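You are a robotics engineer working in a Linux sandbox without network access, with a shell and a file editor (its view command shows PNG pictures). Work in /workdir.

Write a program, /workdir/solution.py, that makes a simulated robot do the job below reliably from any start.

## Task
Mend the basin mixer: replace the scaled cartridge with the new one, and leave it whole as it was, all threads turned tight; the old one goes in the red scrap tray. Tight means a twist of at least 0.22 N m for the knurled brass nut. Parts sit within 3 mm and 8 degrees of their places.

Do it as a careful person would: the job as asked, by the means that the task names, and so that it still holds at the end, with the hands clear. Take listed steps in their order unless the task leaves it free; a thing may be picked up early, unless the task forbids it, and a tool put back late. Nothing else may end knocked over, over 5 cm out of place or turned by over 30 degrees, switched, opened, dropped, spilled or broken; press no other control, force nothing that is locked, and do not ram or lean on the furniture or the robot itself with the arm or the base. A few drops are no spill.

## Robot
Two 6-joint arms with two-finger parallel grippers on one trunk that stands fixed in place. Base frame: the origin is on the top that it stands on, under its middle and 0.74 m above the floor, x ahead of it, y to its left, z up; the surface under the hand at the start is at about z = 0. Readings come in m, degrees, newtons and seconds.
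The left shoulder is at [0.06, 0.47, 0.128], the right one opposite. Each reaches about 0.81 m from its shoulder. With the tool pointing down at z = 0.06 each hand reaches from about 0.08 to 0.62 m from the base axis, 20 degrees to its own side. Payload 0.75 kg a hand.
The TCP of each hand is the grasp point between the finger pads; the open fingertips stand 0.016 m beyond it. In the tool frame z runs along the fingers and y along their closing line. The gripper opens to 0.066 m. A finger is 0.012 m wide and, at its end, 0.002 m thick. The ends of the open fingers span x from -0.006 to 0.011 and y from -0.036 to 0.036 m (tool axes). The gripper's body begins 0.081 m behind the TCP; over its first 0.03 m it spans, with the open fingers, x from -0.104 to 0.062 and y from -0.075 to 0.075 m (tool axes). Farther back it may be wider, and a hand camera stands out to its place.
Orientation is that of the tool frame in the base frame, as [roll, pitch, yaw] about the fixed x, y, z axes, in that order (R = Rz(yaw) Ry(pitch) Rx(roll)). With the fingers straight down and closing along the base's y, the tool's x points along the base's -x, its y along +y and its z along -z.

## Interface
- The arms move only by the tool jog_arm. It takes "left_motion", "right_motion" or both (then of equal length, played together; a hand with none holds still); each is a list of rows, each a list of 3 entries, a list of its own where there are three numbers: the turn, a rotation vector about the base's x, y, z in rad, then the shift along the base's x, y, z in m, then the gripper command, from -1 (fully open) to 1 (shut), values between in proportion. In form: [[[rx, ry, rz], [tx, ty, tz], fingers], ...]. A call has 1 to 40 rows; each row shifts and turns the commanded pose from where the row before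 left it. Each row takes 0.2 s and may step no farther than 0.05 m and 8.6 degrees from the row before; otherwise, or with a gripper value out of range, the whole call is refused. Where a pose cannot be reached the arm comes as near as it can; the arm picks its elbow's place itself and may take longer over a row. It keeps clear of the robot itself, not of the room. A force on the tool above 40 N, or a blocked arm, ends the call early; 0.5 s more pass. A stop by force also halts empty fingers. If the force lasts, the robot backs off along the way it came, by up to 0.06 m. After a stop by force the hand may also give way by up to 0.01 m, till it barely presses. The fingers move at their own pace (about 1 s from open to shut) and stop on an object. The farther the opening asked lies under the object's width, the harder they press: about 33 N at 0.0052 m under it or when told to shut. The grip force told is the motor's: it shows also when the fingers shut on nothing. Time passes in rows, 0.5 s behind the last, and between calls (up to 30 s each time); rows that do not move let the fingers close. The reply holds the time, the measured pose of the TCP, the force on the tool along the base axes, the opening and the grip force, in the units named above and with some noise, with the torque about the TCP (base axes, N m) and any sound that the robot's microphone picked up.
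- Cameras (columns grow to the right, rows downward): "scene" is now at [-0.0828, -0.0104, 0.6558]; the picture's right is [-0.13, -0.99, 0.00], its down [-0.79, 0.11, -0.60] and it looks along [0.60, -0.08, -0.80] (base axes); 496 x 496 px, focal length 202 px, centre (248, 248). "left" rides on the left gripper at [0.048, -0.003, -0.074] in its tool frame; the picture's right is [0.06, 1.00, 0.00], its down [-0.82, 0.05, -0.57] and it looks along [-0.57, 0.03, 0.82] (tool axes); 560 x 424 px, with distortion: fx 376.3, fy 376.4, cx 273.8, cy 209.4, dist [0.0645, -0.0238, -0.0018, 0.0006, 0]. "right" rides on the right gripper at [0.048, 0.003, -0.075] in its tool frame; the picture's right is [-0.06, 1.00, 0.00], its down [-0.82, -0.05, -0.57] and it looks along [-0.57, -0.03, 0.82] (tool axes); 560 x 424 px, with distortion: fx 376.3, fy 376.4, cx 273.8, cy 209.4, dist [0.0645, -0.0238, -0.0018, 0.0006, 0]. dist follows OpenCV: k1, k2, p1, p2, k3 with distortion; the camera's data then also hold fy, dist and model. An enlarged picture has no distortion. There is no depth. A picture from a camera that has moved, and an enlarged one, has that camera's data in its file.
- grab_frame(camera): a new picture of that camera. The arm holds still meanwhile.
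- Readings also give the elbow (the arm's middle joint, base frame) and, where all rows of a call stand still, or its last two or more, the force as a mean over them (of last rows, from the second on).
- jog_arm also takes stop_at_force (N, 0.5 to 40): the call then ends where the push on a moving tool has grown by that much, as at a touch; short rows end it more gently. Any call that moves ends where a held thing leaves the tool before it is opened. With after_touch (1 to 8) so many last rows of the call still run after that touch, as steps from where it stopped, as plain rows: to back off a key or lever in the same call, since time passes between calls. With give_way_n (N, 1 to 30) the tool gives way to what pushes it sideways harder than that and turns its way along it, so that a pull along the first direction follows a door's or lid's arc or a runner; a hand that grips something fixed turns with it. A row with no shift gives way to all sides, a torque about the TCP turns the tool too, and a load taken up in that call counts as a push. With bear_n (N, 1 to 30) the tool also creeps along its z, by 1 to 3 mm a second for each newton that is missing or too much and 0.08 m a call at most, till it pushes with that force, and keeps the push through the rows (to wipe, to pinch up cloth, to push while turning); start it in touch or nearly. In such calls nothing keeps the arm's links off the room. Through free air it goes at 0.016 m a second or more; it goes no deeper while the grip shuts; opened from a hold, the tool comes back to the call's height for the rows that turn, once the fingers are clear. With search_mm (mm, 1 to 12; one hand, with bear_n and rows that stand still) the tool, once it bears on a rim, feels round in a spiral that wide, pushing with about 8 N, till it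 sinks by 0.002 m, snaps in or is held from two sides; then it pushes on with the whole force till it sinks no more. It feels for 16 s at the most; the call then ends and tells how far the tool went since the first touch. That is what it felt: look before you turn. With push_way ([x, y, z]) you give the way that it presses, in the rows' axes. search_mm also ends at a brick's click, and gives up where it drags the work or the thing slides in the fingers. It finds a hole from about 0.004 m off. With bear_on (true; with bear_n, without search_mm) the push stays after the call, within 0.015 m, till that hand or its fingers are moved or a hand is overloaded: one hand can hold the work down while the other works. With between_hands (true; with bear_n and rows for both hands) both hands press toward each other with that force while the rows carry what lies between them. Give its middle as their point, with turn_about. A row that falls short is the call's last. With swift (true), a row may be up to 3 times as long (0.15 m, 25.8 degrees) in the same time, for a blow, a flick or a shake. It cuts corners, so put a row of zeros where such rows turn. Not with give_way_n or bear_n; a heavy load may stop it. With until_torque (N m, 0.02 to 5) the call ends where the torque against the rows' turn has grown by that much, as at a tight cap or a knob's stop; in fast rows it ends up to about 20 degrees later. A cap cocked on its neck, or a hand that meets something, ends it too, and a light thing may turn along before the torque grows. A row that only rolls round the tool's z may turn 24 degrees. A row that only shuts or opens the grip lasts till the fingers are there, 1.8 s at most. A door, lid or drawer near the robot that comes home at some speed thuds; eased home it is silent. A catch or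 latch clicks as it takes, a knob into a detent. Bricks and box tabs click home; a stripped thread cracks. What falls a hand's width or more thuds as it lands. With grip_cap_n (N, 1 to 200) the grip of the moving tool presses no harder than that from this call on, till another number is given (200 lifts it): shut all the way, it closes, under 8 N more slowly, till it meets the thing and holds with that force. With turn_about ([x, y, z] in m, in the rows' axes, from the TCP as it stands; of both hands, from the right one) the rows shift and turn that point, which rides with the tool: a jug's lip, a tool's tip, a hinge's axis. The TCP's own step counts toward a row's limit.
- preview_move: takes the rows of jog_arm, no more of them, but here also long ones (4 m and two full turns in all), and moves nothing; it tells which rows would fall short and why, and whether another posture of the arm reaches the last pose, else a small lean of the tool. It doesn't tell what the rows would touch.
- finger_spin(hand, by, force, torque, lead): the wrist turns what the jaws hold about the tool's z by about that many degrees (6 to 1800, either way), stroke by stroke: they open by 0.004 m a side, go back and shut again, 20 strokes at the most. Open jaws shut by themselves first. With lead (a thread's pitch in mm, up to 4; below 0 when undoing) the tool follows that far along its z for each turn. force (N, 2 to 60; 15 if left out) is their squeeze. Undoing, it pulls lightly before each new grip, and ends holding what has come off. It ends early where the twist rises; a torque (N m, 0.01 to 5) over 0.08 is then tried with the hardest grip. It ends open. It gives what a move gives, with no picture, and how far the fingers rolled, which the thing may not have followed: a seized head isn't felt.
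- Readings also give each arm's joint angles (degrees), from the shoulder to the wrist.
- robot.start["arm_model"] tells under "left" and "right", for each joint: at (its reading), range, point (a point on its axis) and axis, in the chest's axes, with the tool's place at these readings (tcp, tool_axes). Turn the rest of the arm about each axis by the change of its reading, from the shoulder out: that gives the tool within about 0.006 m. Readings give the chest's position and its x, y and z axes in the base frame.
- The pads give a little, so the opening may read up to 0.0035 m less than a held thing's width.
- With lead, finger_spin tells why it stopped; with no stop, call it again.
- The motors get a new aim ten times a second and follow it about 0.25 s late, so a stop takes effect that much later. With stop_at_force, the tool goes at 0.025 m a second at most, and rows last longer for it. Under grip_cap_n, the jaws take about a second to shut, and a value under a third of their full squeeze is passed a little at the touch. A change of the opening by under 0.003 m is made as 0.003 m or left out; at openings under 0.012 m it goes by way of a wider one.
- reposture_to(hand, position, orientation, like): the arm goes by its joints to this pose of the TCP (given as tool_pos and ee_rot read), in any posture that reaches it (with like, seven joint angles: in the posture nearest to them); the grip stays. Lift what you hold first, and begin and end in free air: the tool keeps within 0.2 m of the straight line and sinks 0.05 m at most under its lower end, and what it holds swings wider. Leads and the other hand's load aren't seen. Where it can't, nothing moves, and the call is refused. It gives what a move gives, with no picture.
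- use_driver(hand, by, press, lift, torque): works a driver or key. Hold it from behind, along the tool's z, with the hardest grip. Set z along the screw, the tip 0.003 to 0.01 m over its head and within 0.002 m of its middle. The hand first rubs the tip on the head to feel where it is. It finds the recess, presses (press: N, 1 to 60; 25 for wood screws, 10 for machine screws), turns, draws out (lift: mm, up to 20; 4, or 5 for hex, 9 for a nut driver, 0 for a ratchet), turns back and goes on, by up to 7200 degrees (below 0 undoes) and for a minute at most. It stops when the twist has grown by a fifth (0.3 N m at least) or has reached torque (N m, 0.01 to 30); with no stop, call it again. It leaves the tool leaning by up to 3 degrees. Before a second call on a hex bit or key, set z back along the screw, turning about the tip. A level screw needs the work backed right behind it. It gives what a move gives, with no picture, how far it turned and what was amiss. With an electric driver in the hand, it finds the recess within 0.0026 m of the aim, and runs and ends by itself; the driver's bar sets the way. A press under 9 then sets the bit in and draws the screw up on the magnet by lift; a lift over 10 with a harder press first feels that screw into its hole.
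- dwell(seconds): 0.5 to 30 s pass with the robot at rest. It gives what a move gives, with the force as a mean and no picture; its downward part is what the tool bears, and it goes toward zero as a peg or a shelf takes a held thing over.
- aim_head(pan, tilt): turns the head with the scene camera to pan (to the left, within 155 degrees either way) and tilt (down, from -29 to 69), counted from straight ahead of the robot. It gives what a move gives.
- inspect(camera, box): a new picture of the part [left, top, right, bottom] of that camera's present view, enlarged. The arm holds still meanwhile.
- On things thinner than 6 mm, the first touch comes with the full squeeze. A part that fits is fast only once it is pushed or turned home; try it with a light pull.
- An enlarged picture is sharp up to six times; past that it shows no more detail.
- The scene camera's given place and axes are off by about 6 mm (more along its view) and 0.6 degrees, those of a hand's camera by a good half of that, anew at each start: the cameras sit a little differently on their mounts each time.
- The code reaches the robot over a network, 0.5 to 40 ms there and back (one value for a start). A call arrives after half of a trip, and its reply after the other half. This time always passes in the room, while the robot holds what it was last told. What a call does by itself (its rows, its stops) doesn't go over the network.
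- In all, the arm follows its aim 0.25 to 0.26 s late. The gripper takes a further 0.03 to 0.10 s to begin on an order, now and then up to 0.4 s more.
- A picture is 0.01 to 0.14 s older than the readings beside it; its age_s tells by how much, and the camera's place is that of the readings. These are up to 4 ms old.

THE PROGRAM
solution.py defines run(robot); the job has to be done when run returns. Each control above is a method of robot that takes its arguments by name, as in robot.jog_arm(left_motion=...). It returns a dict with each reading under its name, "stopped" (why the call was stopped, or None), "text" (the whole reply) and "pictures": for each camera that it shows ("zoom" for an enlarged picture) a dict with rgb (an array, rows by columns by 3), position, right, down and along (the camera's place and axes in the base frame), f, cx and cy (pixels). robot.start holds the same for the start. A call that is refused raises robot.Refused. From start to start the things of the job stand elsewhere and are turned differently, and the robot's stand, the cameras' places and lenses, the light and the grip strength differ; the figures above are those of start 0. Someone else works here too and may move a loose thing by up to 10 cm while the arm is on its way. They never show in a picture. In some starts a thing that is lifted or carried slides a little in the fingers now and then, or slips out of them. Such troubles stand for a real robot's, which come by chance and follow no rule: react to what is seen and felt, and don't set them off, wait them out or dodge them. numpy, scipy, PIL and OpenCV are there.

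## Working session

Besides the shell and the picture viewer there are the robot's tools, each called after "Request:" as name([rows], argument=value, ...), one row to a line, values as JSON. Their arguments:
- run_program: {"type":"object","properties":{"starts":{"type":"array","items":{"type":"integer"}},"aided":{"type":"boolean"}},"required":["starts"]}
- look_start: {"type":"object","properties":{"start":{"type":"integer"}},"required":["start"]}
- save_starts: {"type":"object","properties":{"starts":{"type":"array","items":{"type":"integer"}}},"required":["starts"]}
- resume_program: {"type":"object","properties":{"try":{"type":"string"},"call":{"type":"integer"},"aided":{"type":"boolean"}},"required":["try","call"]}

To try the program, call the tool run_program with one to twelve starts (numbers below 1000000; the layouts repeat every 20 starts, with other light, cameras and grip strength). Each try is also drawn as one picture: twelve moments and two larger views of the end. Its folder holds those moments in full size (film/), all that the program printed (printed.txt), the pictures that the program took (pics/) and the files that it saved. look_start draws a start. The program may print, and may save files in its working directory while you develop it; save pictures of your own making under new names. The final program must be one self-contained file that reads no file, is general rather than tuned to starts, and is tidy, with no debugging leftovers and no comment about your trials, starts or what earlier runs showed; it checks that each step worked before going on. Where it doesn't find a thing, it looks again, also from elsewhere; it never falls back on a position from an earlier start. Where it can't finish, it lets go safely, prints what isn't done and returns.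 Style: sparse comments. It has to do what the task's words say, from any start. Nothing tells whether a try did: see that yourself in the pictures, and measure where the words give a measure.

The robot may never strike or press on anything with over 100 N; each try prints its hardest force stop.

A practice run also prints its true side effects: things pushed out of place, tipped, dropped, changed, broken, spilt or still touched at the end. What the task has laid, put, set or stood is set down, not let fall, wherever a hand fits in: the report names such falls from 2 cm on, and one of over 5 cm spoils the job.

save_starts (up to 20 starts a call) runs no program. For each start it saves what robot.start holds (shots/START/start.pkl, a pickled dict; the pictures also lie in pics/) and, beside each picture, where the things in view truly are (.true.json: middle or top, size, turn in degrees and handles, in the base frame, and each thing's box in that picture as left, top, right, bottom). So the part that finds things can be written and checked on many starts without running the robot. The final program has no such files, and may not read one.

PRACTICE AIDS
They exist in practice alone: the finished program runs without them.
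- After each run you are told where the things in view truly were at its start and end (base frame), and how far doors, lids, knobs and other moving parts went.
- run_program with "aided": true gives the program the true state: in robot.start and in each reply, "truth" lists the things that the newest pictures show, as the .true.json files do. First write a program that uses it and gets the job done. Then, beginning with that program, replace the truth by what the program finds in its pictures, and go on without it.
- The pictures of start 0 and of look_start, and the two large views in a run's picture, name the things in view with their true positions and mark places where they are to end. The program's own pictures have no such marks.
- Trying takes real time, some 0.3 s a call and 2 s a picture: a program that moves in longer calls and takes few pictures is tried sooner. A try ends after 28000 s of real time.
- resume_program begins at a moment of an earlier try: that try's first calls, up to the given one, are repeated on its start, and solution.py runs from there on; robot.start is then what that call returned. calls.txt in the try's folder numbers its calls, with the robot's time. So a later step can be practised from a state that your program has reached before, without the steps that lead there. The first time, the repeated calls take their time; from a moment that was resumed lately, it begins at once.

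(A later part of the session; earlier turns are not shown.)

```bash
cd /workdir && cat src/d_arm.py
```

```text
# ---------------------------------------------------------------- robot

FULL_WIDTH = 66 * MM
JOINT_LOW = np.array([-170, -85, 13, -110, 12, -168]) * DEG
JOINT_HIGH = np.array([170, 80, 160, 110, 124, 168]) * DEG
DROOP = np.array([0, 0.5, 0.3, 0, 0, 0]) * DEG


class Rig:
    """The robot's controls, its newest readings and the head camera."""

    def __init__(self, robot):
        self.robot, self.state = robot, robot.start
        self.lenses = dict(robot.start["pictures"])
        self.greys = {}
        self.head = None
        self.snapped = False

    def call(self, control, **arguments):
        reply = getattr(self.robot, control)(**arguments)
        if "clock" in reply and "left_tool_pos" in reply:
            self.state = reply
        self.snapped |= "snap" in str(reply.get("heard"))
        return reply

    def aim_head(self, pan, tilt):
        self.call("aim_head", pan=pan, tilt=tilt)
        self.lenses["scene"] = self.call("grab_frame", camera="scene")["pictures"]["scene"]
        self.head = camera_pose(self.lenses["scene"])
        view = View(self.lenses["scene"], self.head)
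        self.greys["scene"] = view.grey
        return view

    def zoom(self, camera, pose, point=None, span=None):
        """A picture about span wide around the point, or the camera's whole view."""
        lens = self.lenses[camera]
        size = np.array(lens["rgb"].shape[1::-1])
        middle = half = size / 2
        if point is not None:
            local = apply(inv(pose), point)
            half = size * np.clip(lens["f"] * span / local[2] / size[1], 1 / 6, 1) / 2
            middle = np.clip((lens["cx"], lens["cy"]) + lens["f"] * local[:2] / local[2], half, size - half)
        box = [int(round(v)) for v in (*(middle - half), *(middle + half))]
        view = View(self.call("inspect", camera=camera, box=box)["pictures"]["zoom"], pose, self.greys.get(camera))
        self.greys[camera] = view.grey
        return view

    def look(self, point=None, span=None):
        return self.zoom("scene", self.head, point, span)


def camera_pose(picture):
    u, _, vt = np.linalg.svd(np.c_[picture["right"], picture["down"], picture["along"]])
    return frame(picture["position"], u @ vt)


class Arm:
    """One arm; its poses are true ones, the readings corrected by a fitted error model."""

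    def __init__(self, rig, side):
        self.rig, self.side = rig, side
        model = rig.robot.start["arm_model"][side]
        points = np.array(model["point"] + [model["tcp"]])
        self.shoulder = points[1] + Z * rig.state["chest position"][2]
        self.links = norm(np.diff(points[[1, 3, 5, 7]], axis=0), axis=1)
        self.errors = np.zeros(13)
        self.mount = inv(self.reading) @ camera_pose(rig.lenses[side])
        self.opening = FULL_WIDTH
        self.order, self.order_known, self.shortfalls = self.hanging(), True, 0

    def hanging(self):
        """The pose that the motors were told, if the arm hangs free."""
        return self.chain(self.joints(self.reading) - DROOP)[0]

    def read(self, name):
        return np.array(self.rig.state[f"{self.side}_{name}"])

    @property
    def reading(self):
        return frame(self.read("tool_pos"), Rotation.from_euler("xyz", self.read("ee_rot") * DEG).as_matrix())

    @property
    def pose(self):
        return self.corrected(self.reading, self.errors)

    @property
    def width(self):
        return float(self.read("gripper_width"))

    @property
    def force(self):
        return self.read("wrist_force")

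    @property
    def twist(self):
        return float(self.read("wrist_torque")[2])

    def joints(self, pose):
        """The joint angles for a pose, or for a stack of poses."""
        upper, fore, hand = self.links
        wrist = pose[..., :3, 3] - pose[..., :3, 2] * hand - self.shoulder
        bend = np.arccos(np.clip(((wrist ** 2).sum(-1) - upper ** 2 - fore ** 2) / (2 * upper * fore), -1, 1))
        lift = np.arccos(unit(wrist)[..., 2]) - np.arctan2(fore * np.sin(bend), upper + fore * np.cos(bend))
        forearm = Rotation.from_euler("ZY", np.stack([heading(wrist), lift + bend], -1))
        rest = forearm.inv().as_matrix() @ pose[..., :3, :3]
        return np.stack([heading(wrist), lift, bend, heading(rest[..., 2]), lean_of(rest),
                         np.arctan2(rest[..., 2, 1], -rest[..., 2, 0])], -1)

    def chain(self, joints):
        """The tool's pose, and each joint's place and axis."""
        turn, place, places, axes = np.eye(3), self.shoulder, [], []
        lengths = (0, self.links[0], 0, self.links[1], 0, self.links[2])
        for axis, angle, length in zip((Z, Y, Y, Z, Y, Z), joints, lengths):
            places.append(place)
            axes.append(turn @ axis)
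            turn = turn @ rot(axis * angle)
            place = place + turn[:, 2] * length
        return frame(place, turn), np.array(places), np.array(axes)

    def joint_errors(self, joints, errors):
        """Each joint's offset, and its sag under the weight beyond it."""
        tool, places, axes = self.chain(joints)
        loads = ((2, 7.0, places[2]), (4, 9.0, places[4]), (6, 4.0, tool[:3, 3]))
        torques = [sum(weight * np.cross(Z, at - places[j]) @ axes[j] for last, weight, at in loads if j < last)
                   for j in range(1, 5)]
        return errors[:6] + np.r_[0, errors[6:10] * torques, 0]

    def corrected(self, reading, errors):
        joints = self.joints(reading)
        return shifted(self.chain(joints + self.joint_errors(joints, errors))[0], errors[10:])

    def motor_joints(self, pose):
        joints = self.joints(shifted(pose, -self.errors[10:]))
        return joints - self.joint_errors(joints - self.errors[:6], self.errors)

    def reaches(self, pose, margin=0.0):
        joints = wrap(self.joints(shifted(pose, -self.errors[10:])) - self.errors[:6] * (1, 1, 0, 1, 1, 1))
        return ((joints > JOINT_LOW + margin) & (joints < JOINT_HIGH - margin)).all(-1)

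    def leaned(self, pose):
        """The pose, leaned away from the shoulder as far as it takes to reach its place."""
        axis = unit(np.cross(pose[:3, 3] - self.shoulder, Z))
        for lean in np.arange(0, 70) * DEG:
            option = turned(pose, axis * lean, pose[:3, 3])
            joints = self.joints(shifted(option, -self.errors[10:]))
            if joints[2] > JOINT_LOW[2] and joints[4] - self.errors[4] < JOINT_HIGH[4]:
                break
        return option

    def send(self, steps):
        """Play turns and shifts; tells whether the arm went along with them."""
        grip = float(max(1 - 2 * self.opening / FULL_WIDTH, -1))
        for first in range(0, len(steps), 40):
            rows = [[turn.tolist(), shift.tolist(), grip] for turn, shift in steps[first:first + 40]]
            reply = self.rig.call("jog_arm", **{f"{self.side}_motion": rows})
            for turn, shift, _ in rows:
                self.order = frame(self.order[:3, 3] + shift, rot(turn) @ self.order[:3, :3])
            self.shortfalls = self.shortfalls + 1 if "out of reach" in reply["text"] else 0
            if reply["stopped"] or self.shortfalls:
                self.order, self.order_known = self.hanging(), False
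            if reply["stopped"] or self.shortfalls % 4 == 3:
                return False
        return True

    def nudge(self, shift=np.zeros(3), turn=np.zeros(3), rows=1):
        return self.send([(turn / rows, shift / rows)] * rows)

    def open_to(self, opening):
        self.opening = opening
        self.nudge(rows=2)

    def path(self, waypoints, stride=0.03):
        """Poses along straight legs, eased at both ends, the wrist turning within its range."""
        poses = [waypoints[0]]
        for a, b in zip(waypoints, waypoints[1:]):
            start, end = self.joints(self.leaned(a)), self.joints(self.leaned(b))
            start[5], end[5] = wrap(np.array([start[5], end[5]]) - self.errors[5]) + self.errors[5]
            shift = b[:3, 3] - a[:3, 3]
            angle = abs(end - start)[[0, 3, 5]].sum() + norm(b[:3, 2] - a[:3, 2]) * 1.2
            count = int(np.ceil(np.pi / 2 * max(norm(shift) / stride, angle / (7.5 * DEG), 0.1)))
            for share in (1 - np.cos(np.linspace(0, np.pi, count + 1)[1:])) / 2:
                tool = self.chain(start + share * (end - start))[0]
                aim = unit(a[:3, 2] + share * (b[:3, 2] - a[:3, 2]))
                turn = rot(swing(tool[:3, 2], aim)) @ tool[:3, :3]
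                poses.append(self.leaned(frame(a[:3, 3] + share * shift, turn)))
        return poses[1:]

    def follow(self, poses):
        aims = [self.order] + [self.chain(self.motor_joints(pose) - DROOP)[0] for pose in poses]
        steps = []
        for a, b in zip(aims, aims[1:]):
            turn, shift = rotvec(b @ inv(a)), b[:3, 3] - a[:3, 3]
            count = int(max(norm(turn) / (8.3 * DEG), norm(shift) / 0.045)) + 1
            steps += [(turn / count, shift / count)] * count
        arrived = self.send(steps)
        if arrived and not self.order_known:
            self.order, self.order_known = self.hanging(), True
        return arrived

    def steer(self, local, miss, step=np.zeros(3)):
        """Make a step while the wrist, which sticks least, swings a point of the hand sideways by miss."""
        hand = self.pose[:3, 2] * self.links[2]
        lever = hand + self.pose[:3, :3] @ local
        turn = np.cross(lever, miss) / (lever @ lever)
        return self.nudge(step + np.cross(turn, hand), turn, 1 + int(max(norm(step), norm(miss)) / (4.5 * MM)))

    def roll(self, angle, advance=0.0, stride=16 * DEG):
        return self.nudge(-Z * advance, self.order[:3, 2] * angle, int(abs(angle) / stride) + 1)

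    def look(self, point=None, span=None):
        self.nudge()
        view = self.rig.zoom(self.side, self.pose @ self.mount, point, span)
        mask_fingers(view, self.pose, self.width)
        return view

    def fit_errors(self, sightings, tips, nominal):
        """Fit the error model to true camera poses and to the fingertips' place in the camera."""
        spread = np.r_[np.array([1.5, 1.5, 1.5, 3, 3, 5, 0.15, 0.25, 1, 1]) * DEG, np.array([10, 10, 1]) * MM,
                       np.full(3, 5 * MM), np.full(3, 0.4 * DEG)]

        def residuals(x):
            values = x * spread
            mount = nominal @ frame(values[13:16], rot(values[16:]))
            parts = [x]
            for reading, camera in sightings:
                miss = inv(camera) @ self.corrected(reading, values[:13]) @ mount
                parts += [(apply(miss, Z * 0.15) - Z * 0.15) / (np.array([0.15, 0.15, 0.4]) * MM),
                          cv2.Rodrigues(miss[:3, :3])[0].ravel() / (0.08 * DEG)]
            if tips:
                parts.append((apply(mount, np.median(tips, 0)) - TIP) / (0.15 * MM))
            return np.concatenate(parts)

        x = solve(residuals, solve(residuals, np.zeros(19), 1e3), 2.0)
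        values = x * spread
        self.errors, self.mount = values[:13], nominal @ frame(values[13:16], rot(values[16:]))
        return np.median(abs(residuals(x)))
```

```bash
cd /workdir && cat src/e_scene.py
```

```text
# ---------------------------------------------------------------- scene

SEEN, SURE = 0.6, 0.8
HINT, PROOF = 0.06, 0.13
BODY_TOP = 124 * MM
COLLAR = 21 * MM, 134 * MM
TRAY = np.array([65, 50, 28]) * MM
TRAY_FLOOR = 4 * MM
LEAFLET = np.array([140, 210, 265]) * MM


def rectangle(half_x, half_y, height):
    corners = np.array([[1, 1, 1], [-1, 1, 1], [-1, -1, 1], [1, -1, 1]]) * (half_x, half_y, height)
    return np.concatenate([np.linspace(a, b, 14)[1:-1] for a, b in zip(corners, np.roll(corners, 1, 0))])


def fit_shape(view, image, inside, outside, start):
    """The pose on the table at which the image is high at the inside points and low at the outside ones."""
    points = np.r_[inside, outside]
    weights = np.r_[np.ones(len(inside)), -np.ones(len(outside))] / len(inside)
    scale = view.scale_at(start)

    def poses_of(samples):
        return frames(flat(start + 0.03 * samples), Z * samples * 2)

    def score(samples, blur):
        smooth = cv2.GaussianBlur(image.astype(np.float32), (0, 0), np.clip(blur * scale, 0.3, 20))
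        return sample(smooth, view.project(apply(poses_of(samples), points))) @ weights

    best = evolve(score, 3, np.geomspace(12 * MM, 3 * MM, 10))[None]
    return poses_of(best)[0], score(best, 0)[0]


def leaflet_outline(rim=0.0):
    return (rectangle(0.5 + rim, 1 + rim, 0) + X / 2) @ [LEAFLET * (1, 0, 1), LEAFLET * Y, Z]


def find_leaflet(view):
    """The pose of the middle of the leaning leaflet's foot, x toward its back."""
    for least in (1.25, 1.35, 1.17):
        paper = ndimage.binary_opening(view.light > least)
        for blob in blobs(paper, (0.2 * view.f) ** 2):
            for height, count in ((0.2, 0.45), (0.08, 0.25)):
                start = view.on_level(blob[-int((count * view.f) ** 2):].mean(0), height)
                pose, match = fit_shape(view, paper, leaflet_outline(-0.025), leaflet_outline(0.025), start)
                if match > 0.65:
                    return pose
    return None


def find_tray(view):
    red = hue(view.rgb, "red") & view.clear
    patches = blobs(red, 300)
    if not patches:
        return None
    inside = np.concatenate([rectangle(*(TRAY[:2] - 3 * MM), height) for height in (TRAY_FLOOR, TRAY[2])])
    image = red - 1.0 * (hue(view.rgb, "grey") & view.clear)
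    pose, match = fit_shape(view, image, inside, inside[:0], view.on_level(patches[0].mean(0), TRAY[2] / 2))
    return pose if match > 0.35 else None


def find_mixer(view, near):
    """The mixer's pose, y along its spout; the view's pose is corrected to agree with it."""
    marks = DOTS + Z * LEVER_SEAT
    dots = find_dots(view, flat(near) + marks.mean(0), SPINS)
    if dots is None:
        return None
    red, blue = view.on_level(dots, marks[0, 2])
    camera = view.pose
    view.pose = inv(frame(flat(red + blue) / 2, rot(Z * heading(red - blue)))) @ camera
    if not sight_mixer(view):
        return None
    seen = camera @ inv(view.pose)
    mixer = frame(flat(apply(seen, Z * 0.1)), rot(Z * heading(seen[:, 0])))
    view.pose = mixer @ view.pose
    return mixer


class Scene:
    """Where the things are, and how much room they leave."""

    def __init__(self, rig):
        self.rig = rig
        self.parts = make_parts()
        self.mixer = self.tray = self.leaflet = self.first_view = None
        self.shoulders = []

    def overview(self):
        view = self.rig.look(self.rig.head[:3, 3] + self.rig.head[:3, 2], 1.7)
        if self.leaflet is not None:
            view.clear &= ~view.covers(self.leaflet, leaflet_outline())
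        return view

    def survey(self):
        for pan, tilt in ((0, 60), (20, 55), (-20, 55), (55, 55), (-55, 55)):
            self.rig.aim_head(pan, tilt)
            view = self.overview()
            blocks = [(view.on_level(blob.mean(0), 0.01), len(blob)) for blob in blobs(hue(view.rgb, "warm"), 150)]
            for near, area in sorted(blocks, key=lambda block: norm(block[0] - X * 0.3)):
                if 0.005 < area / view.scale_at(near) ** 2 < 0.02:
                    close = self.rig.look(near + Z * 0.07, 0.26)
                    self.mixer = find_mixer(close, near)
                    if self.mixer is not None:
                        self.rig.head = view.pose = close.pose
                        self.first_view, self.leaflet, self.tray = view, find_leaflet(view), find_tray(view)
                        return
        raise Failed("the mixer was not found")

    def seat(self, part):
        return shifted(self.mixer, Z * part.seat)

    def on_mixer(self, pose):
        return norm((pose - self.mixer)[:2, 3]) < 0.03 and pose[2, 3] > 0.09

    def in_tray(self, point, margin=0.0):
        return self.tray is not None and (abs(apply(inv(self.tray), point))[:2] < TRAY[:2] - margin).all()

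    def gap(self, points, but=None):
        """Distance from the table and everything on it."""
        local = apply(inv(self.mixer), points)
        gaps = [points[..., 2], box_gap(local, -BLOCK, BLOCK * (1, 1, 2)), tap_gap(local, BODY_TOP),
                drum_gap(local, *COLLAR), segment_gap(points, (0, 0, 0), (-0.05, 0, 0.7)) - 0.04]
        gaps += [norm(points - flat(shoulder), axis=-1) - 0.12 for shoulder in self.shoulders]
        gaps += [part.gap(apply(inv(part.pose), points)) for part in self.parts
                 if part.pose is not None and part is not but]
        if self.tray is not None:
            local = apply(inv(self.tray), points)
            wall = abs(box_gap(local[..., :2], -TRAY[:2], TRAY[:2]) + 2 * MM)
            gaps += [box_gap(np.stack([wall, local[..., 2]], -1), -1, (3 * MM, TRAY[2])),
                     box_gap(local, -TRAY, (*TRAY[:2], TRAY_FLOOR))]
        if self.leaflet is not None:
            local = apply(inv(self.leaflet), points)
            gaps.append(np.maximum(box_gap(local, -LEAFLET * (0.1, 1, 1), LEAFLET * (1.4, 1, 1)),
                                   local @ unit(np.cross(LEAFLET, Y)) - 5 * MM))
        return np.min(gaps, 0)

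    def free_spots(self, part):
        """Places on the bare table with room for the part."""
        room = 0.055 if part.round else 0.08
        spots = np.array(list(product(np.arange(0.1, 0.6, 0.03), np.arange(-0.51, 0.52, 0.03), [0])))
        around = spots[:, None] + np.r_[ring(0, room, 12)[0], ring(0, room / 2, 6)[0]]
        view = self.first_view
        table = hue(sample(view.rgb, view.project(around)), "grey").all(1)
        free = [(self.gap(around + Z * height, part) > 0.015).all(1) for height in (0.02, 0.07)]
        return spots[table & free[0] & free[1]]

    def identify(self, view, part, guesses, spread, tilt):
        """The best fit near any of the guessed poses."""
        fits = []
        for guess in guesses:
            spin = Z * (0 if part.round and abs(guess[2, 2]) > 0.9 else min(spread[0] / 0.05 + tilt, 20 * DEG))
            fits.append(track(view, part, guess, np.diag(spread), (X * tilt, Y * tilt, spin), self.gap))
        return best_fit(fit for fit in fits if fit.quality > SEEN and self.plausible(view, part, fit.pose))

    def plausible(self, view, part, pose):
        """Whether a fit has the part's colour, and rests on something without being sunk in it."""
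        patch = view.rgb[view.covers(pose, part.hull) & view.clear]
        if part.colour and hue(patch, part.colour).sum() < max(0.15 * len(patch), hue(patch, "blue").sum(), 1):
            return False
        if self.on_mixer(pose):
            return pose[2, 3] > part.seat - 5 * MM
        others = [other.middle for other in self.parts if other is not part and other.pose is not None]
        return (abs(self.gap(apply(pose, part.hull), part).min()) < (7 if part.round else 11) * MM
                and all(norm(apply(pose, part.centre) - middle) > 0.022 for middle in others))

    def search(self, view, part, place, tilt):
        """The best fit of the part, lying anyhow about this place."""
        if self.on_mixer(frame(place)):
            seats = [self.seat(part) @ frame(turn=rot(Z * yaw)) for yaw in SPINS[::3]]
            level = [shifted(seat, Z * rise) for seat in seats[:1 if part.round else None] for rise in (0, 0.013, 0.028)]
            hooked = [seat @ frame(Z * 0.024, rot(Y * 40 * DEG)) for seat in seats if part.round]
            return best_fit([self.identify(view, part, level, (tilt * 0.025, tilt * 0.025, 5 * MM), tilt),
                             self.identify(view, part, hooked, (5 * MM, 5 * MM, 5 * MM), 12 * DEG)])
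        guesses = [part.resting(turn, place) for turn in part.attitudes()]
        return self.identify(view, part, guesses, (0.012, 0.012, tilt * 0.02), tilt)

    def grounds(self, view, pixel):
        """The places on the table, tray or block where a thing seen at this pixel may rest."""
        low, high = (view.on_level(pixel, level + 0.02) - Z * 0.02 for level in (0, 2 * BLOCK[2]))
        places = [low + Z * TRAY_FLOOR * self.in_tray(low)]
        return places + [high] * int(box_gap(apply(inv(self.mixer), flat(high)), -BLOCK, BLOCK) < 0.01)

    def suspects(self):
        """Places where the head camera sees something that it does not know of."""
        view, first = self.overview(), self.first_view
        self.tray = find_tray(view)
        known = grown(hue(first.rgb, "red"), 3) & hue(view.rgb, "grey")
        if self.tray is not None:
            known &= ~view.covers(self.tray, rectangle(*TRAY))
        odd = (abs(view.rgb - first.rgb).max(2) > 0.2) & ~known & ~grown(hue(view.rgb, "red"), 1)
        odd |= hue(view.rgb, "blue") & view.clear
        for part in self.parts:
            if part.pose is not None:
                odd &= ~grown(view.covers(part.pose, part.hull), 3)
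        places = [place for blob in blobs(ndimage.binary_closing(odd, None, 2), 15)[:12]
                  for place in self.grounds(view, blob.mean(0))]
        return [place for place in places if min(norm(place - shoulder) for shoulder in self.shoulders) < 0.8]

    def hidden_places(self):
        """Places that the mixer or the tray hides from the head camera."""
        view = self.first_view
        hiding = apply(self.mixer, [(0, 0, 0.09), (0, 0, 0.13), (0, 0, 0.17), (0, 0.06, 0.09), (0, 0.11, 0.09)])
        places = [place for pixel in view.project(hiding) for place in self.grounds(view, pixel)]
        return places + [apply(self.tray, (x, 0, TRAY_FLOOR)) for x in (-0.025, 0.025) if self.tray is not None]
```

```bash
cd /workdir && cat src/f_hand.py
```

```text
# ---------------------------------------------------------------- handling

CLEARANCE = 20 * MM
STIFFNESS = 1300
PITCH = 1.5 * MM
STROKE = 300 * DEG
THREAD = 1100 * DEG
UNFEASIBLE = 1e3
FINGER_POINTS = 56


def hand_shape(width):
    """Points on the fingers and the gripper's body, each with the room that it needs."""
    rows = [(3 + across * (5 + 0.25 * back), side * (width / MM / 2 + outer * (2 + 0.35 * back)), 16 - back, 1 + 0.08 * back)
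            for back, across, side, outer in product((0, 7, 15, 27, 42, 60, 80), (-1, 1), (-1, 1), (0, 1))]
    rows += [(x, y, -81, 5) for x, y in product(np.linspace(-104, 62, 6), np.linspace(-75, 75, 5))]
    rows += [(x, y, -110, 8) for x, y in product(np.linspace(-104, 75, 6), (-75, 0, 75))]
    rows += [(0, 0, -150, 60), (0, 0, -200, 50)]
    rows = np.array(rows) * MM
    return rows[:, :3], rows[:, 3]


class Hand(Arm):
    """An arm that finds its way among the things and handles the parts."""

    def __init__(self, scene, side):
        super().__init__(scene.rig, side)
        self.scene = scene
        self.load = self.hold = self.held_width = None
        self.free_force, self.snags = np.zeros(3), []
        self.home = frame(flat(self.shoulder) + (0.22, 0, 0.3), hand_turn(0))
        scene.shoulders.append(self.shoulder)

    def spare(self, poses, width, but=None):
        """For each pose, the room to spare around each point of the hand, forearm and load."""
        points, needs = hand_shape(width)
        if self.load:
            points, needs = np.r_[points, apply(self.hold, self.load.hull)], np.r_[needs, np.zeros(len(self.load.hull))]
        joints = self.joints(poses)
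        elbows = self.shoulder + Rotation.from_euler("ZY", joints[:, :2]).apply(Z * self.links[0])
        forearm = np.linspace(elbows, apply(poses, [-Z * self.links[2]])[:, 0], 7, axis=1)
        points = np.concatenate([apply(poses, points), forearm], 1)
        return self.scene.gap(points, but or self.load) - np.r_[needs, np.full(7, 0.04)]

    def grasp_costs(self, part, pose):
        """How awkward each of the part's grasps is with the part at this pose."""
        hands = (pose @ part.grasps).reshape(-1, 4, 4)
        costs = np.full(len(hands), np.inf)
        tilts = np.pi - lean_of(hands)
        fitted = self.scene.on_mixer(pose) and lean_of(pose) < 5 * DEG
        usable = np.flatnonzero(tilts < (12 if fitted else 58) * DEG)
        slants = abs(hands[:, 2, 1]) * part.round
        usable = usable[slants[usable] < 0.45]
        backed_off = hands @ frame(-Z * 0.04)
        for poses in (hands, backed_off, shifted(hands, Z * 0.03)):
            usable = usable[self.reaches(poses, (0 if poses is backed_off else 3) * DEG)[usable]]
        if len(usable):
            width = min(2 * part.radius + 0.011, FULL_WIDTH)
            spare = np.minimum(*(self.spare(poses[usable], width, part) for poses in (hands, backed_off)))
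            joints = self.joints(hands[usable]) / DEG
            strains = [tilts[usable] / ((4 if fitted else 15) * DEG), slants[usable] / 0.15, abs(joints[:, 3]) / 50,
                       (joints[:, 5] / 120) ** 2, (36 - joints[:, 2]) / 12, (joints[:, 2] - 130) / 3,
                       2.5 - spare[:, FINGER_POINTS:].min(1) / 0.01, *(0.5 - spare.T / 0.025)]
            strains += [4 - norm((hands[usable] - snag) * (4, 4, 4, 60), axis=(1, 2)) for snag in self.snags]
            costs[usable] = np.where(spare.min(1) < 0, np.inf, (np.maximum(strains, 0) ** 2).sum(0))
        return costs.reshape(-1, len(PITCHES))

    def plan(self, part, start, goals):
        """The best way to take the part to one of the goals, as cost, grasp and goal.

        A part that is upside down cannot be turned all the way: its goal is to stand on its rim.
        """
        grazing = lean_of(start @ part.grasps @ self.mount) < 110 * DEG
        taking = (self.grasp_costs(part, start) + 12 * grazing)[:, None] + part.spin_costs[..., None]
        best = (UNFEASIBLE, None, None)
        for goal in goals if np.isfinite(taking).any() else ():
            placing = self.grasp_costs(part, goal)
            for short in (-17, 17) if lean_of(start) > INVERTED > lean_of(goal) else (0,):
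                costs = taking + np.roll(placing, short, 1)
                first, last, pitch = np.unravel_index(costs.argmin(), costs.shape)
                if costs.min() < best[0]:
                    grasp, end = part.grasps[first, pitch], goal @ frame(turn=rot(Z * part.spun[first, last]))
                    if short:
                        turn = rot(-grasp[:3, 1] * short * (PITCHES[0] - PITCHES[1]))
                        rim = part.hull[np.argmin(part.hull @ turn[2])]
                        end = end @ frame(flat(rim) - turn @ rim, turn)
                    best = costs.min(), grasp, end
        return best

    def route(self, start, goal):
        """The shortest way of straight legs that keeps clear of the things, and the room that it lacks."""
        ends = np.array([start, self.leaned(goal)])
        width = self.width if self.load else FULL_WIDTH
        places, rooms = ends[:, :3, 3], self.spare(ends, width).min(1)
        legs = {}

        def leg(a, b):
            key = a.tobytes(), b.tobytes()
            if key not in legs:
                poses = np.array(self.path([a, b]))
                away = norm(poses[:, None, :3, 3] - places, axis=-1)
                lack = np.minimum((rooms + 0.3 * away).min(1), CLEARANCE) - self.spare(poses, width).min(1)
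                legs[key] = poses, max(lack.max() - 2 * MM, 0) + (not self.reaches(poses, -5 * DEG).all())
            return legs[key]

        toward = unit(flat(places[1] - places[0]) + X * 1e-6) * 0.07
        sidesteps = [0 * toward] + [rot(Z * angle * DEG) @ toward for angle in range(0, 360, 60)]
        options = []
        for level, out, back in product(np.arange(places[:, 2].min(), max(places[:, 2].max(), 0.3) + 0.04, 0.025),
                                        sidesteps, sidesteps):
            corners = places[[0, 0, 0, 1, 1, 1]] + [0 * out, out, out, back, back, 0 * back]
            corners[2:4, 2] = np.maximum(corners[2:4, 2], level)
            lengths = norm(np.diff(corners, axis=0), axis=1)
            options.append((lengths.sum() + 0.02 * (lengths > 0).sum(), corners))
        best, way, least = np.inf, None, np.inf
        for length, corners in sorted(options, key=lambda option: option[0]):
            stations = [frame(corner, ends[i // 3, :3, :3]) for i, corner in enumerate(corners)]
            pairs = [(a, b) for a, b in zip(stations, stations[1:]) if (a != b).any()]
            lack = 0
            for pair in pairs:
                if length + 30 * lack < best:
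                    lack = max(lack, leg(*pair)[1])
            if length + 30 * lack < best:
                best, way, least = length + 30 * lack, pairs, lack
        return [pose for pair in way for pose in leg(*pair)[0]], least

    def give_up(self, reason):
        """End a step that was blocked; later plans avoid this pose."""
        self.snags.append(self.pose)
        raise Retry(reason)

    def send(self, steps):
        arrived = super().send(steps)
        if self.load and (self.width < self.held_width - 4 * MM or "left the tool" in str(self.rig.state["stopped"])):
            self.load.pose, self.load = self.pose @ self.hold, None
            raise Retry("it slipped out of the fingers")
        if not arrived:
            self.give_up("the arm was stopped")
        return True

    def travel(self, goal):
        poses, lack = self.route(self.pose, goal)
        if lack > 5 * MM:
            (out, first), (back, second) = self.route(self.pose, self.home), self.route(self.home, goal)
            if max(first, second) < lack - 3 * MM:
                poses, lack = out + back, max(first, second)
        if lack > CLEARANCE:
            raise Retry("there is no free way")
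        self.follow(poses)

    def park(self):
        if norm((self.pose - self.home)[:3]) > 0.2 or norm((self.pose - self.home)[:3, 3]) > 0.05:
            self.travel(self.home)

    def calibrate(self, stations):
        """Look at the whole mixer from several sides, and fit the arm's errors to what is seen."""
        mixer, nominal, sightings, tips = self.scene.mixer, self.mount, [], []
        spares = list(np.add(stations, (12, 0.03, 0.02, 4)))
        for index, (yaw, back, height, tilt) in enumerate(stations + spares):
            if index >= len(stations) and len(sightings) > len(stations) / 2:
                break
            yaw = heading(mixer[:3, 3] - self.shoulder) + yaw * DEG
            pose = self.leaned(frame(mixer[:3, 3] + rot(Z * yaw) @ (-back, 0, height), hand_turn(yaw, tilt * DEG)))
            if not self.reaches(pose) or self.spare(pose[None], FULL_WIDTH).min() < CLEARANCE:
                continue
            with suppress(Retry):
                self.travel(pose)
            view = self.look(apply(self.pose, Z * 0.025), 0.09)
            view.pose = inv(mixer) @ view.pose
            if sight_mixer(view):
                sightings.append((self.reading, mixer @ view.pose))
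            view.pose = nominal
            if sight_fingers(view, self.width):
                tips.append(apply(inv(view.pose), TIP))
            self.fit_errors(sightings, tips, nominal)
        return len(sightings) >= 3

    def settle(self, goal, local, way=-Z):
        """Correct the whole pose, then bring a point of the hand onto the line of the way."""
        goal, target = self.leaned(goal), apply(goal, local)
        shift, turn = (goal - self.pose)[:3, 3], rotvec(goal @ inv(self.pose))
        self.nudge(shift, turn, 2 + int(max(norm(shift) / 0.01, norm(turn) / (5 * DEG))))
        self.centre(local, target, way)

    def centre(self, local, target, way=-Z):
        for _ in range(6):
            miss = target - apply(self.pose, local)
            miss -= way * (miss @ way)
            if norm(miss) < 0.6 * MM or norm(self.force) > 18:
                return
            self.steer(local, miss)

    def advance(self, local, target, way, step, limit, until=bool, slack=0.7 * MM):
        """Step along the way to the target, unless resisted by limit newtons; gives the distance left."""
        for _ in range(60):
            miss = target - apply(self.pose, local)
            left, resistance = miss @ way, (self.free_force - self.force) @ way
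            if left < slack or resistance > limit or until():
                break
            miss -= way * left
            if resistance < 6:
                gain = 0.7 * (norm(miss) > 0.4 * MM)
            else:
                gain = 0.4 * (norm(miss) > 1.2 * MM and way[2] > 0)
            length = min(left - 1 * MM, step / (1 + gain * norm(miss) / MM), (limit + 3 - resistance) / STIFFNESS)
            self.steer(local, gain * miss, way * max(length, 1.2 * MM))
        return left

    def relax(self, way):
        """Go back until the hand no longer pushes along the way."""
        for _ in range(8):
            resistance = (self.free_force - self.force) @ way
            if resistance < 2:
                return
            self.nudge(-way * max(resistance / STIFFNESS * 0.9, 2 * MM), rows=2)

    def examine(self, part):
        """Measure a part that should be near its known pose."""
        view = self.look(apply(part.pose, Z * part.height / 2), 0.1)
        fit = self.scene.identify(view, part, [part.pose], (4 * MM, 4 * MM, 2 * MM), 1 * DEG)
        if fit.quality < SURE:
            fit = best_fit([fit, self.scene.identify(view, part, [part.pose], (10 * MM, 10 * MM, 5 * MM), 8 * DEG)])
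        if fit.pose is None:
            raise Retry("it is not where it was")
        part.pose = fit.pose

    def feel(self):
        """Measure how the load sits in the fingers."""
        view = self.look(apply(self.pose @ self.hold, Z * self.load.height / 2), 0.09)
        x, y, z = self.pose[:3, :3].T
        shifts = np.array([x * 2, y * 0.4, z * 3]) * MM
        turns = np.array([x * 0.7, y * 3, z * (0 if self.load.round else 4)]) * DEG
        fit = Fit()
        for spread in (1, 3):
            if fit.quality < SURE:
                fit = best_fit([fit, track(view, self.load, self.pose @ self.hold, shifts * spread ** 0.5,
                                           turns * spread, self.scene.gap, apply(self.pose, PAD))])
        if fit.quality > SEEN:
            self.hold = inv(self.pose) @ fit.pose

    def sees_tray(self, spot):
        view = self.look()
        area = view.covers(frame(spot), np.r_[ring(0, 0.028)[0], ring(Z * 0.022, 0.028)[0]]) & view.clear
        patch = view.rgb[area & ~grown(view.covers(self.pose @ self.hold, self.load.hull), 5)]
        return hue(patch, "red").sum() > max(10 * hue(patch, "grey").sum(), 0.3 * len(patch))

    def reach_for(self, part, grasp):
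        """Bring the open fingers around the part; the grasp counts as a snag until that has worked."""
        self.opening = np.ptp(part.span(grasp)) + 0.016
        stand_off = frame(-Z * min(TIP[2] - apply(inv(grasp), part.hull)[:, 2].min() + 6 * MM, 0.045))
        planned = part.pose @ grasp
        self.snags.append(planned)
        self.travel(planned @ stand_off @ frame(-Z * 0.012))
        self.examine(part)
        goal = part.pose @ grasp
        if norm((goal - planned)[:3, 3]) > 0.015 or norm(rotvec(goal @ inv(planned))) > 12 * DEG:
            raise Retry("it has moved")
        way = goal[:3, 2]
        self.settle(goal @ stand_off, PAD, way)
        self.free_force = self.force
        self.advance(PAD, apply(goal, PAD) - way * 6 * MM, way, 6 * MM, 9, slack=2.5 * MM)
        self.opening -= 9 * MM
        if self.advance(PAD, apply(goal, PAD), way, 6 * MM, 9) > 3 * MM:
            raise Retry("the fingers met something")
        self.snags.pop()

    def close_on(self, part):
        self.open_to(0)
        span = part.span(inv(part.pose) @ self.pose)
        if not -4 * MM < self.width - np.ptp(span) < 2 * MM:
            self.give_up("the fingers missed it")
        self.hold = shifted(inv(self.pose) @ part.pose, -Y * span.mean())
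        self.load, self.held_width = part, self.width

    def clear_height(self):
        """How high the load's underside must be to pass over what is on the mixer."""
        tops = [apply(part.pose, part.hull)[:, 2].max() for part in self.scene.parts
                if part is not self.load and part.pose is not None and self.scene.on_mixer(part.pose)]
        return max(tops + [COLLAR[1]]) + 0.012

    def lift(self, limit=32):
        """Raise the load until it is free; tells whether it came."""
        local, start = self.hold[:3, 3], self.pose @ self.hold
        lowest = apply(start, self.load.hull)[:, 2].min()
        rise = max(self.clear_height() - lowest, 0.012) if self.scene.on_mixer(start) else 0.012
        return self.advance(local, start[:3, 3] + Z * rise, Z, 8 * MM, limit) < 6 * MM

    def release(self):
        """Let go of the load where it is, and back off."""
        part, self.load = self.load, None
        self.relax(-Z)
        part.pose = self.pose @ self.hold
        if 8 * DEG < lean_of(part.pose) < 50 * DEG:
            rim = min(apply(part.pose, part.hull), key=lambda point: point[2])
            level = turned(part.pose, swing(part.pose[:3, 2], Z), rim)
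            part.pose = shifted(level, Z * (rim[2] - level[2, 3]))
        self.open_to(self.width + 0.016)
        self.back_off(min(TIP[2] - apply(self.hold, part.hull)[:, 2].min() + 0.015, 0.05))

    def back_off(self, distance):
        self.nudge(-self.pose[:3, 2] * distance, rows=int(distance / 0.008) + 1)

    def set_down(self, goal):
        self.feel()
        local = apply(self.hold, self.load.centre * Z)
        target = apply(goal, self.load.centre * Z)
        self.settle(shifted(goal, Z * 0.01) @ inv(self.hold), local)
        self.free_force = self.force
        if self.advance(local, target + Z * 4 * MM, -Z, 4 * MM, 10) > 8 * MM:
            self.give_up("something is in the way")
        self.advance(local, target - Z * 8 * MM, -Z, 2.5 * MM, 4.5)

    def tip_over(self):
        """Drag the load's rim along the table while bearing down, so that it pivots upright in the fingers."""
        held = self.pose @ self.hold
        height = apply(self.pose, PAD)[2] - apply(held, self.load.hull)[:, 2].min()
        self.nudge(-Z * 4 * MM)
        self.nudge(-unit(flat(held[:3, 2])) * 1.4 * height - Z * (height - 0.012), rows=24)
        self.hold = inv(self.pose) @ turned(self.pose @ self.hold, swing(held[:3, 2], Z), apply(self.pose, PAD))

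    def insert(self, seat):
        """Lower the load onto the mixer until it engages, feeling around where it lands on a rim."""
        part = self.load
        start, hover = (shifted(seat, Z * (part.catch + extra)) for extra in (14 * MM, 6 * MM))
        height = max(self.clear_height() - 4 * MM, start[2, 3])
        for offset in [0 * X, 0 * X, *ring(0, 2 * MM, 5)[0]]:
            self.feel()
            self.settle(shifted(seat, offset + Z * (height - part.seat)) @ inv(self.hold), self.hold[:3, 3])
            self.free_force = self.force
            self.advance(self.hold[:3, 3], hover[:3, 3] + offset, -Z, 7 * MM, 8)
            if height > start[2, 3]:
                self.feel()
            self.free_force = np.minimum(self.force, self.free_force + 4)
            if self.advance(self.hold[:3, 3], seat[:3, 3] + offset - Z * 4 * MM, -Z, 3 * MM, 6) > part.catch:
                self.feel()
            if (self.pose @ self.hold - seat)[2, 3] < part.catch - 3 * MM:
                return
            height = start[2, 3]
            self.advance(self.hold[:3, 3], start[:3, 3] + Z * 6 * MM, Z, 8 * MM, 30)
        raise Retry("it would not go on")

    def push_home(self, local, limit):
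        """Push straight down until a snap is heard or the force has reached the limit."""
        self.advance(local, apply(self.pose, local) - Z * (3.5 * MM if self.load else 0.03), -Z, 3 * MM, limit,
                     lambda: self.rig.snapped)
        return self.rig.snapped

    def press(self, part):
        """Push a part home with the shut fingertips."""
        self.open_to(0)
        top = apply(part.pose, Z * part.height)
        above = frame(top + Z * 0.012, self.pose[:3, :3]) @ frame(-TIP)
        self.travel(shifted(above, Z * 0.012))
        self.settle(above, TIP)
        self.free_force = self.force
        self.advance(TIP, top, -Z, 4 * MM, 6)
        self.push_home(TIP, 33)
        self.relax(-Z)
        self.back_off(0.025)
        self.open_to(FULL_WIDTH)
        part.pose = self.scene.seat(part)
        self.examine(part)

    def regrip(self, nut, sense):
        """Take the nut on its thread anew, with a whole stroke ahead in this sense."""
        self.load = None
        self.open_to(2 * nut.radius + 0.011)
        self.roll(-sense * STROKE / 2 - self.joints(self.reading)[5], stride=23 * DEG)
        target = self.scene.seat(nut)[:3, 3] + Z * 11 * MM
        way = Z * np.sign(target - apply(self.pose, PAD))
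        if (target - apply(self.pose, PAD)) @ way > 1.5 * MM:
            self.advance(PAD * Z, target, way, 3 * MM, 9)
        self.centre(PAD * Z, target)
        self.close_on(nut)

    def unscrew(self, nut):
        """Undo the nut as far as it was wound on, and on until it lifts off."""
        for _ in range(10):
            if nut.wound == 0:
                if self.lift(12):
                    return
                self.relax(Z)
            self.regrip(nut, -1)
            rise = PITCH * min(STROKE, nut.wound) / (2 * np.pi)
            self.roll(-STROKE, -rise)
            nut.pose = turned(shifted(nut.pose, Z * rise), Z * STROKE, nut.middle)
            nut.wound = max(nut.wound - STROKE, 0)
            self.hold = inv(self.pose) @ nut.pose
        raise Retry("it does not come off")

    def tighten(self, nut):
        """Screw the nut down, in smaller turns toward the end; gives the twist that it took."""
        most, idle = 0.0, []
        for _ in range(8):
            self.regrip(nut, 1)
            self.load = None
            bearing = 0.0
            while self.joints(self.order)[5] < STROKE / 2 - DEG and most < 0.42 and bearing < 30 * DEG:
                twist = self.twist - np.median(idle or self.twist)
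                most = max(most, twist)
                step = (2.5 if twist > 0.12 else 60 if nut.wound < THREAD - 130 * DEG else 6) * DEG
                step = min(step, STROKE / 2 - self.joints(self.order)[5])
                bearing = bearing + step if twist > 0.12 else 0.0
                if most < 0.42:
                    nut.wound = min(nut.wound + step, THREAD)
                    self.roll(step, PITCH * step / (2 * np.pi))
                    idle += [self.twist] * (not bearing)
            if most >= 0.42 or bearing >= 30 * DEG:
                break
        self.roll(self.joints(self.reading)[5] - self.joints(self.order)[5])
        self.open_to(2 * nut.radius + 0.014)
        self.back_off(0.03)
        self.roll(-self.joints(self.reading)[5], stride=23 * DEG)
        nut.pose = self.scene.seat(nut)
        self.examine(nut)
        return most

    def let_go(self):
        """Get the hand empty and clear, setting down whatever it holds."""
        if self.load:
            self.free_force = self.force
            self.advance(PAD, flat(apply(self.pose, PAD)), -Z, 5 * MM, 8)
            self.load.pose, self.load = self.pose @ self.hold, None
        self.relax(-Z)
        self.open_to(FULL_WIDTH)
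        if self.spare(self.pose[None], FULL_WIDTH).min() < CLEARANCE:
            self.back_off(0.035)
```

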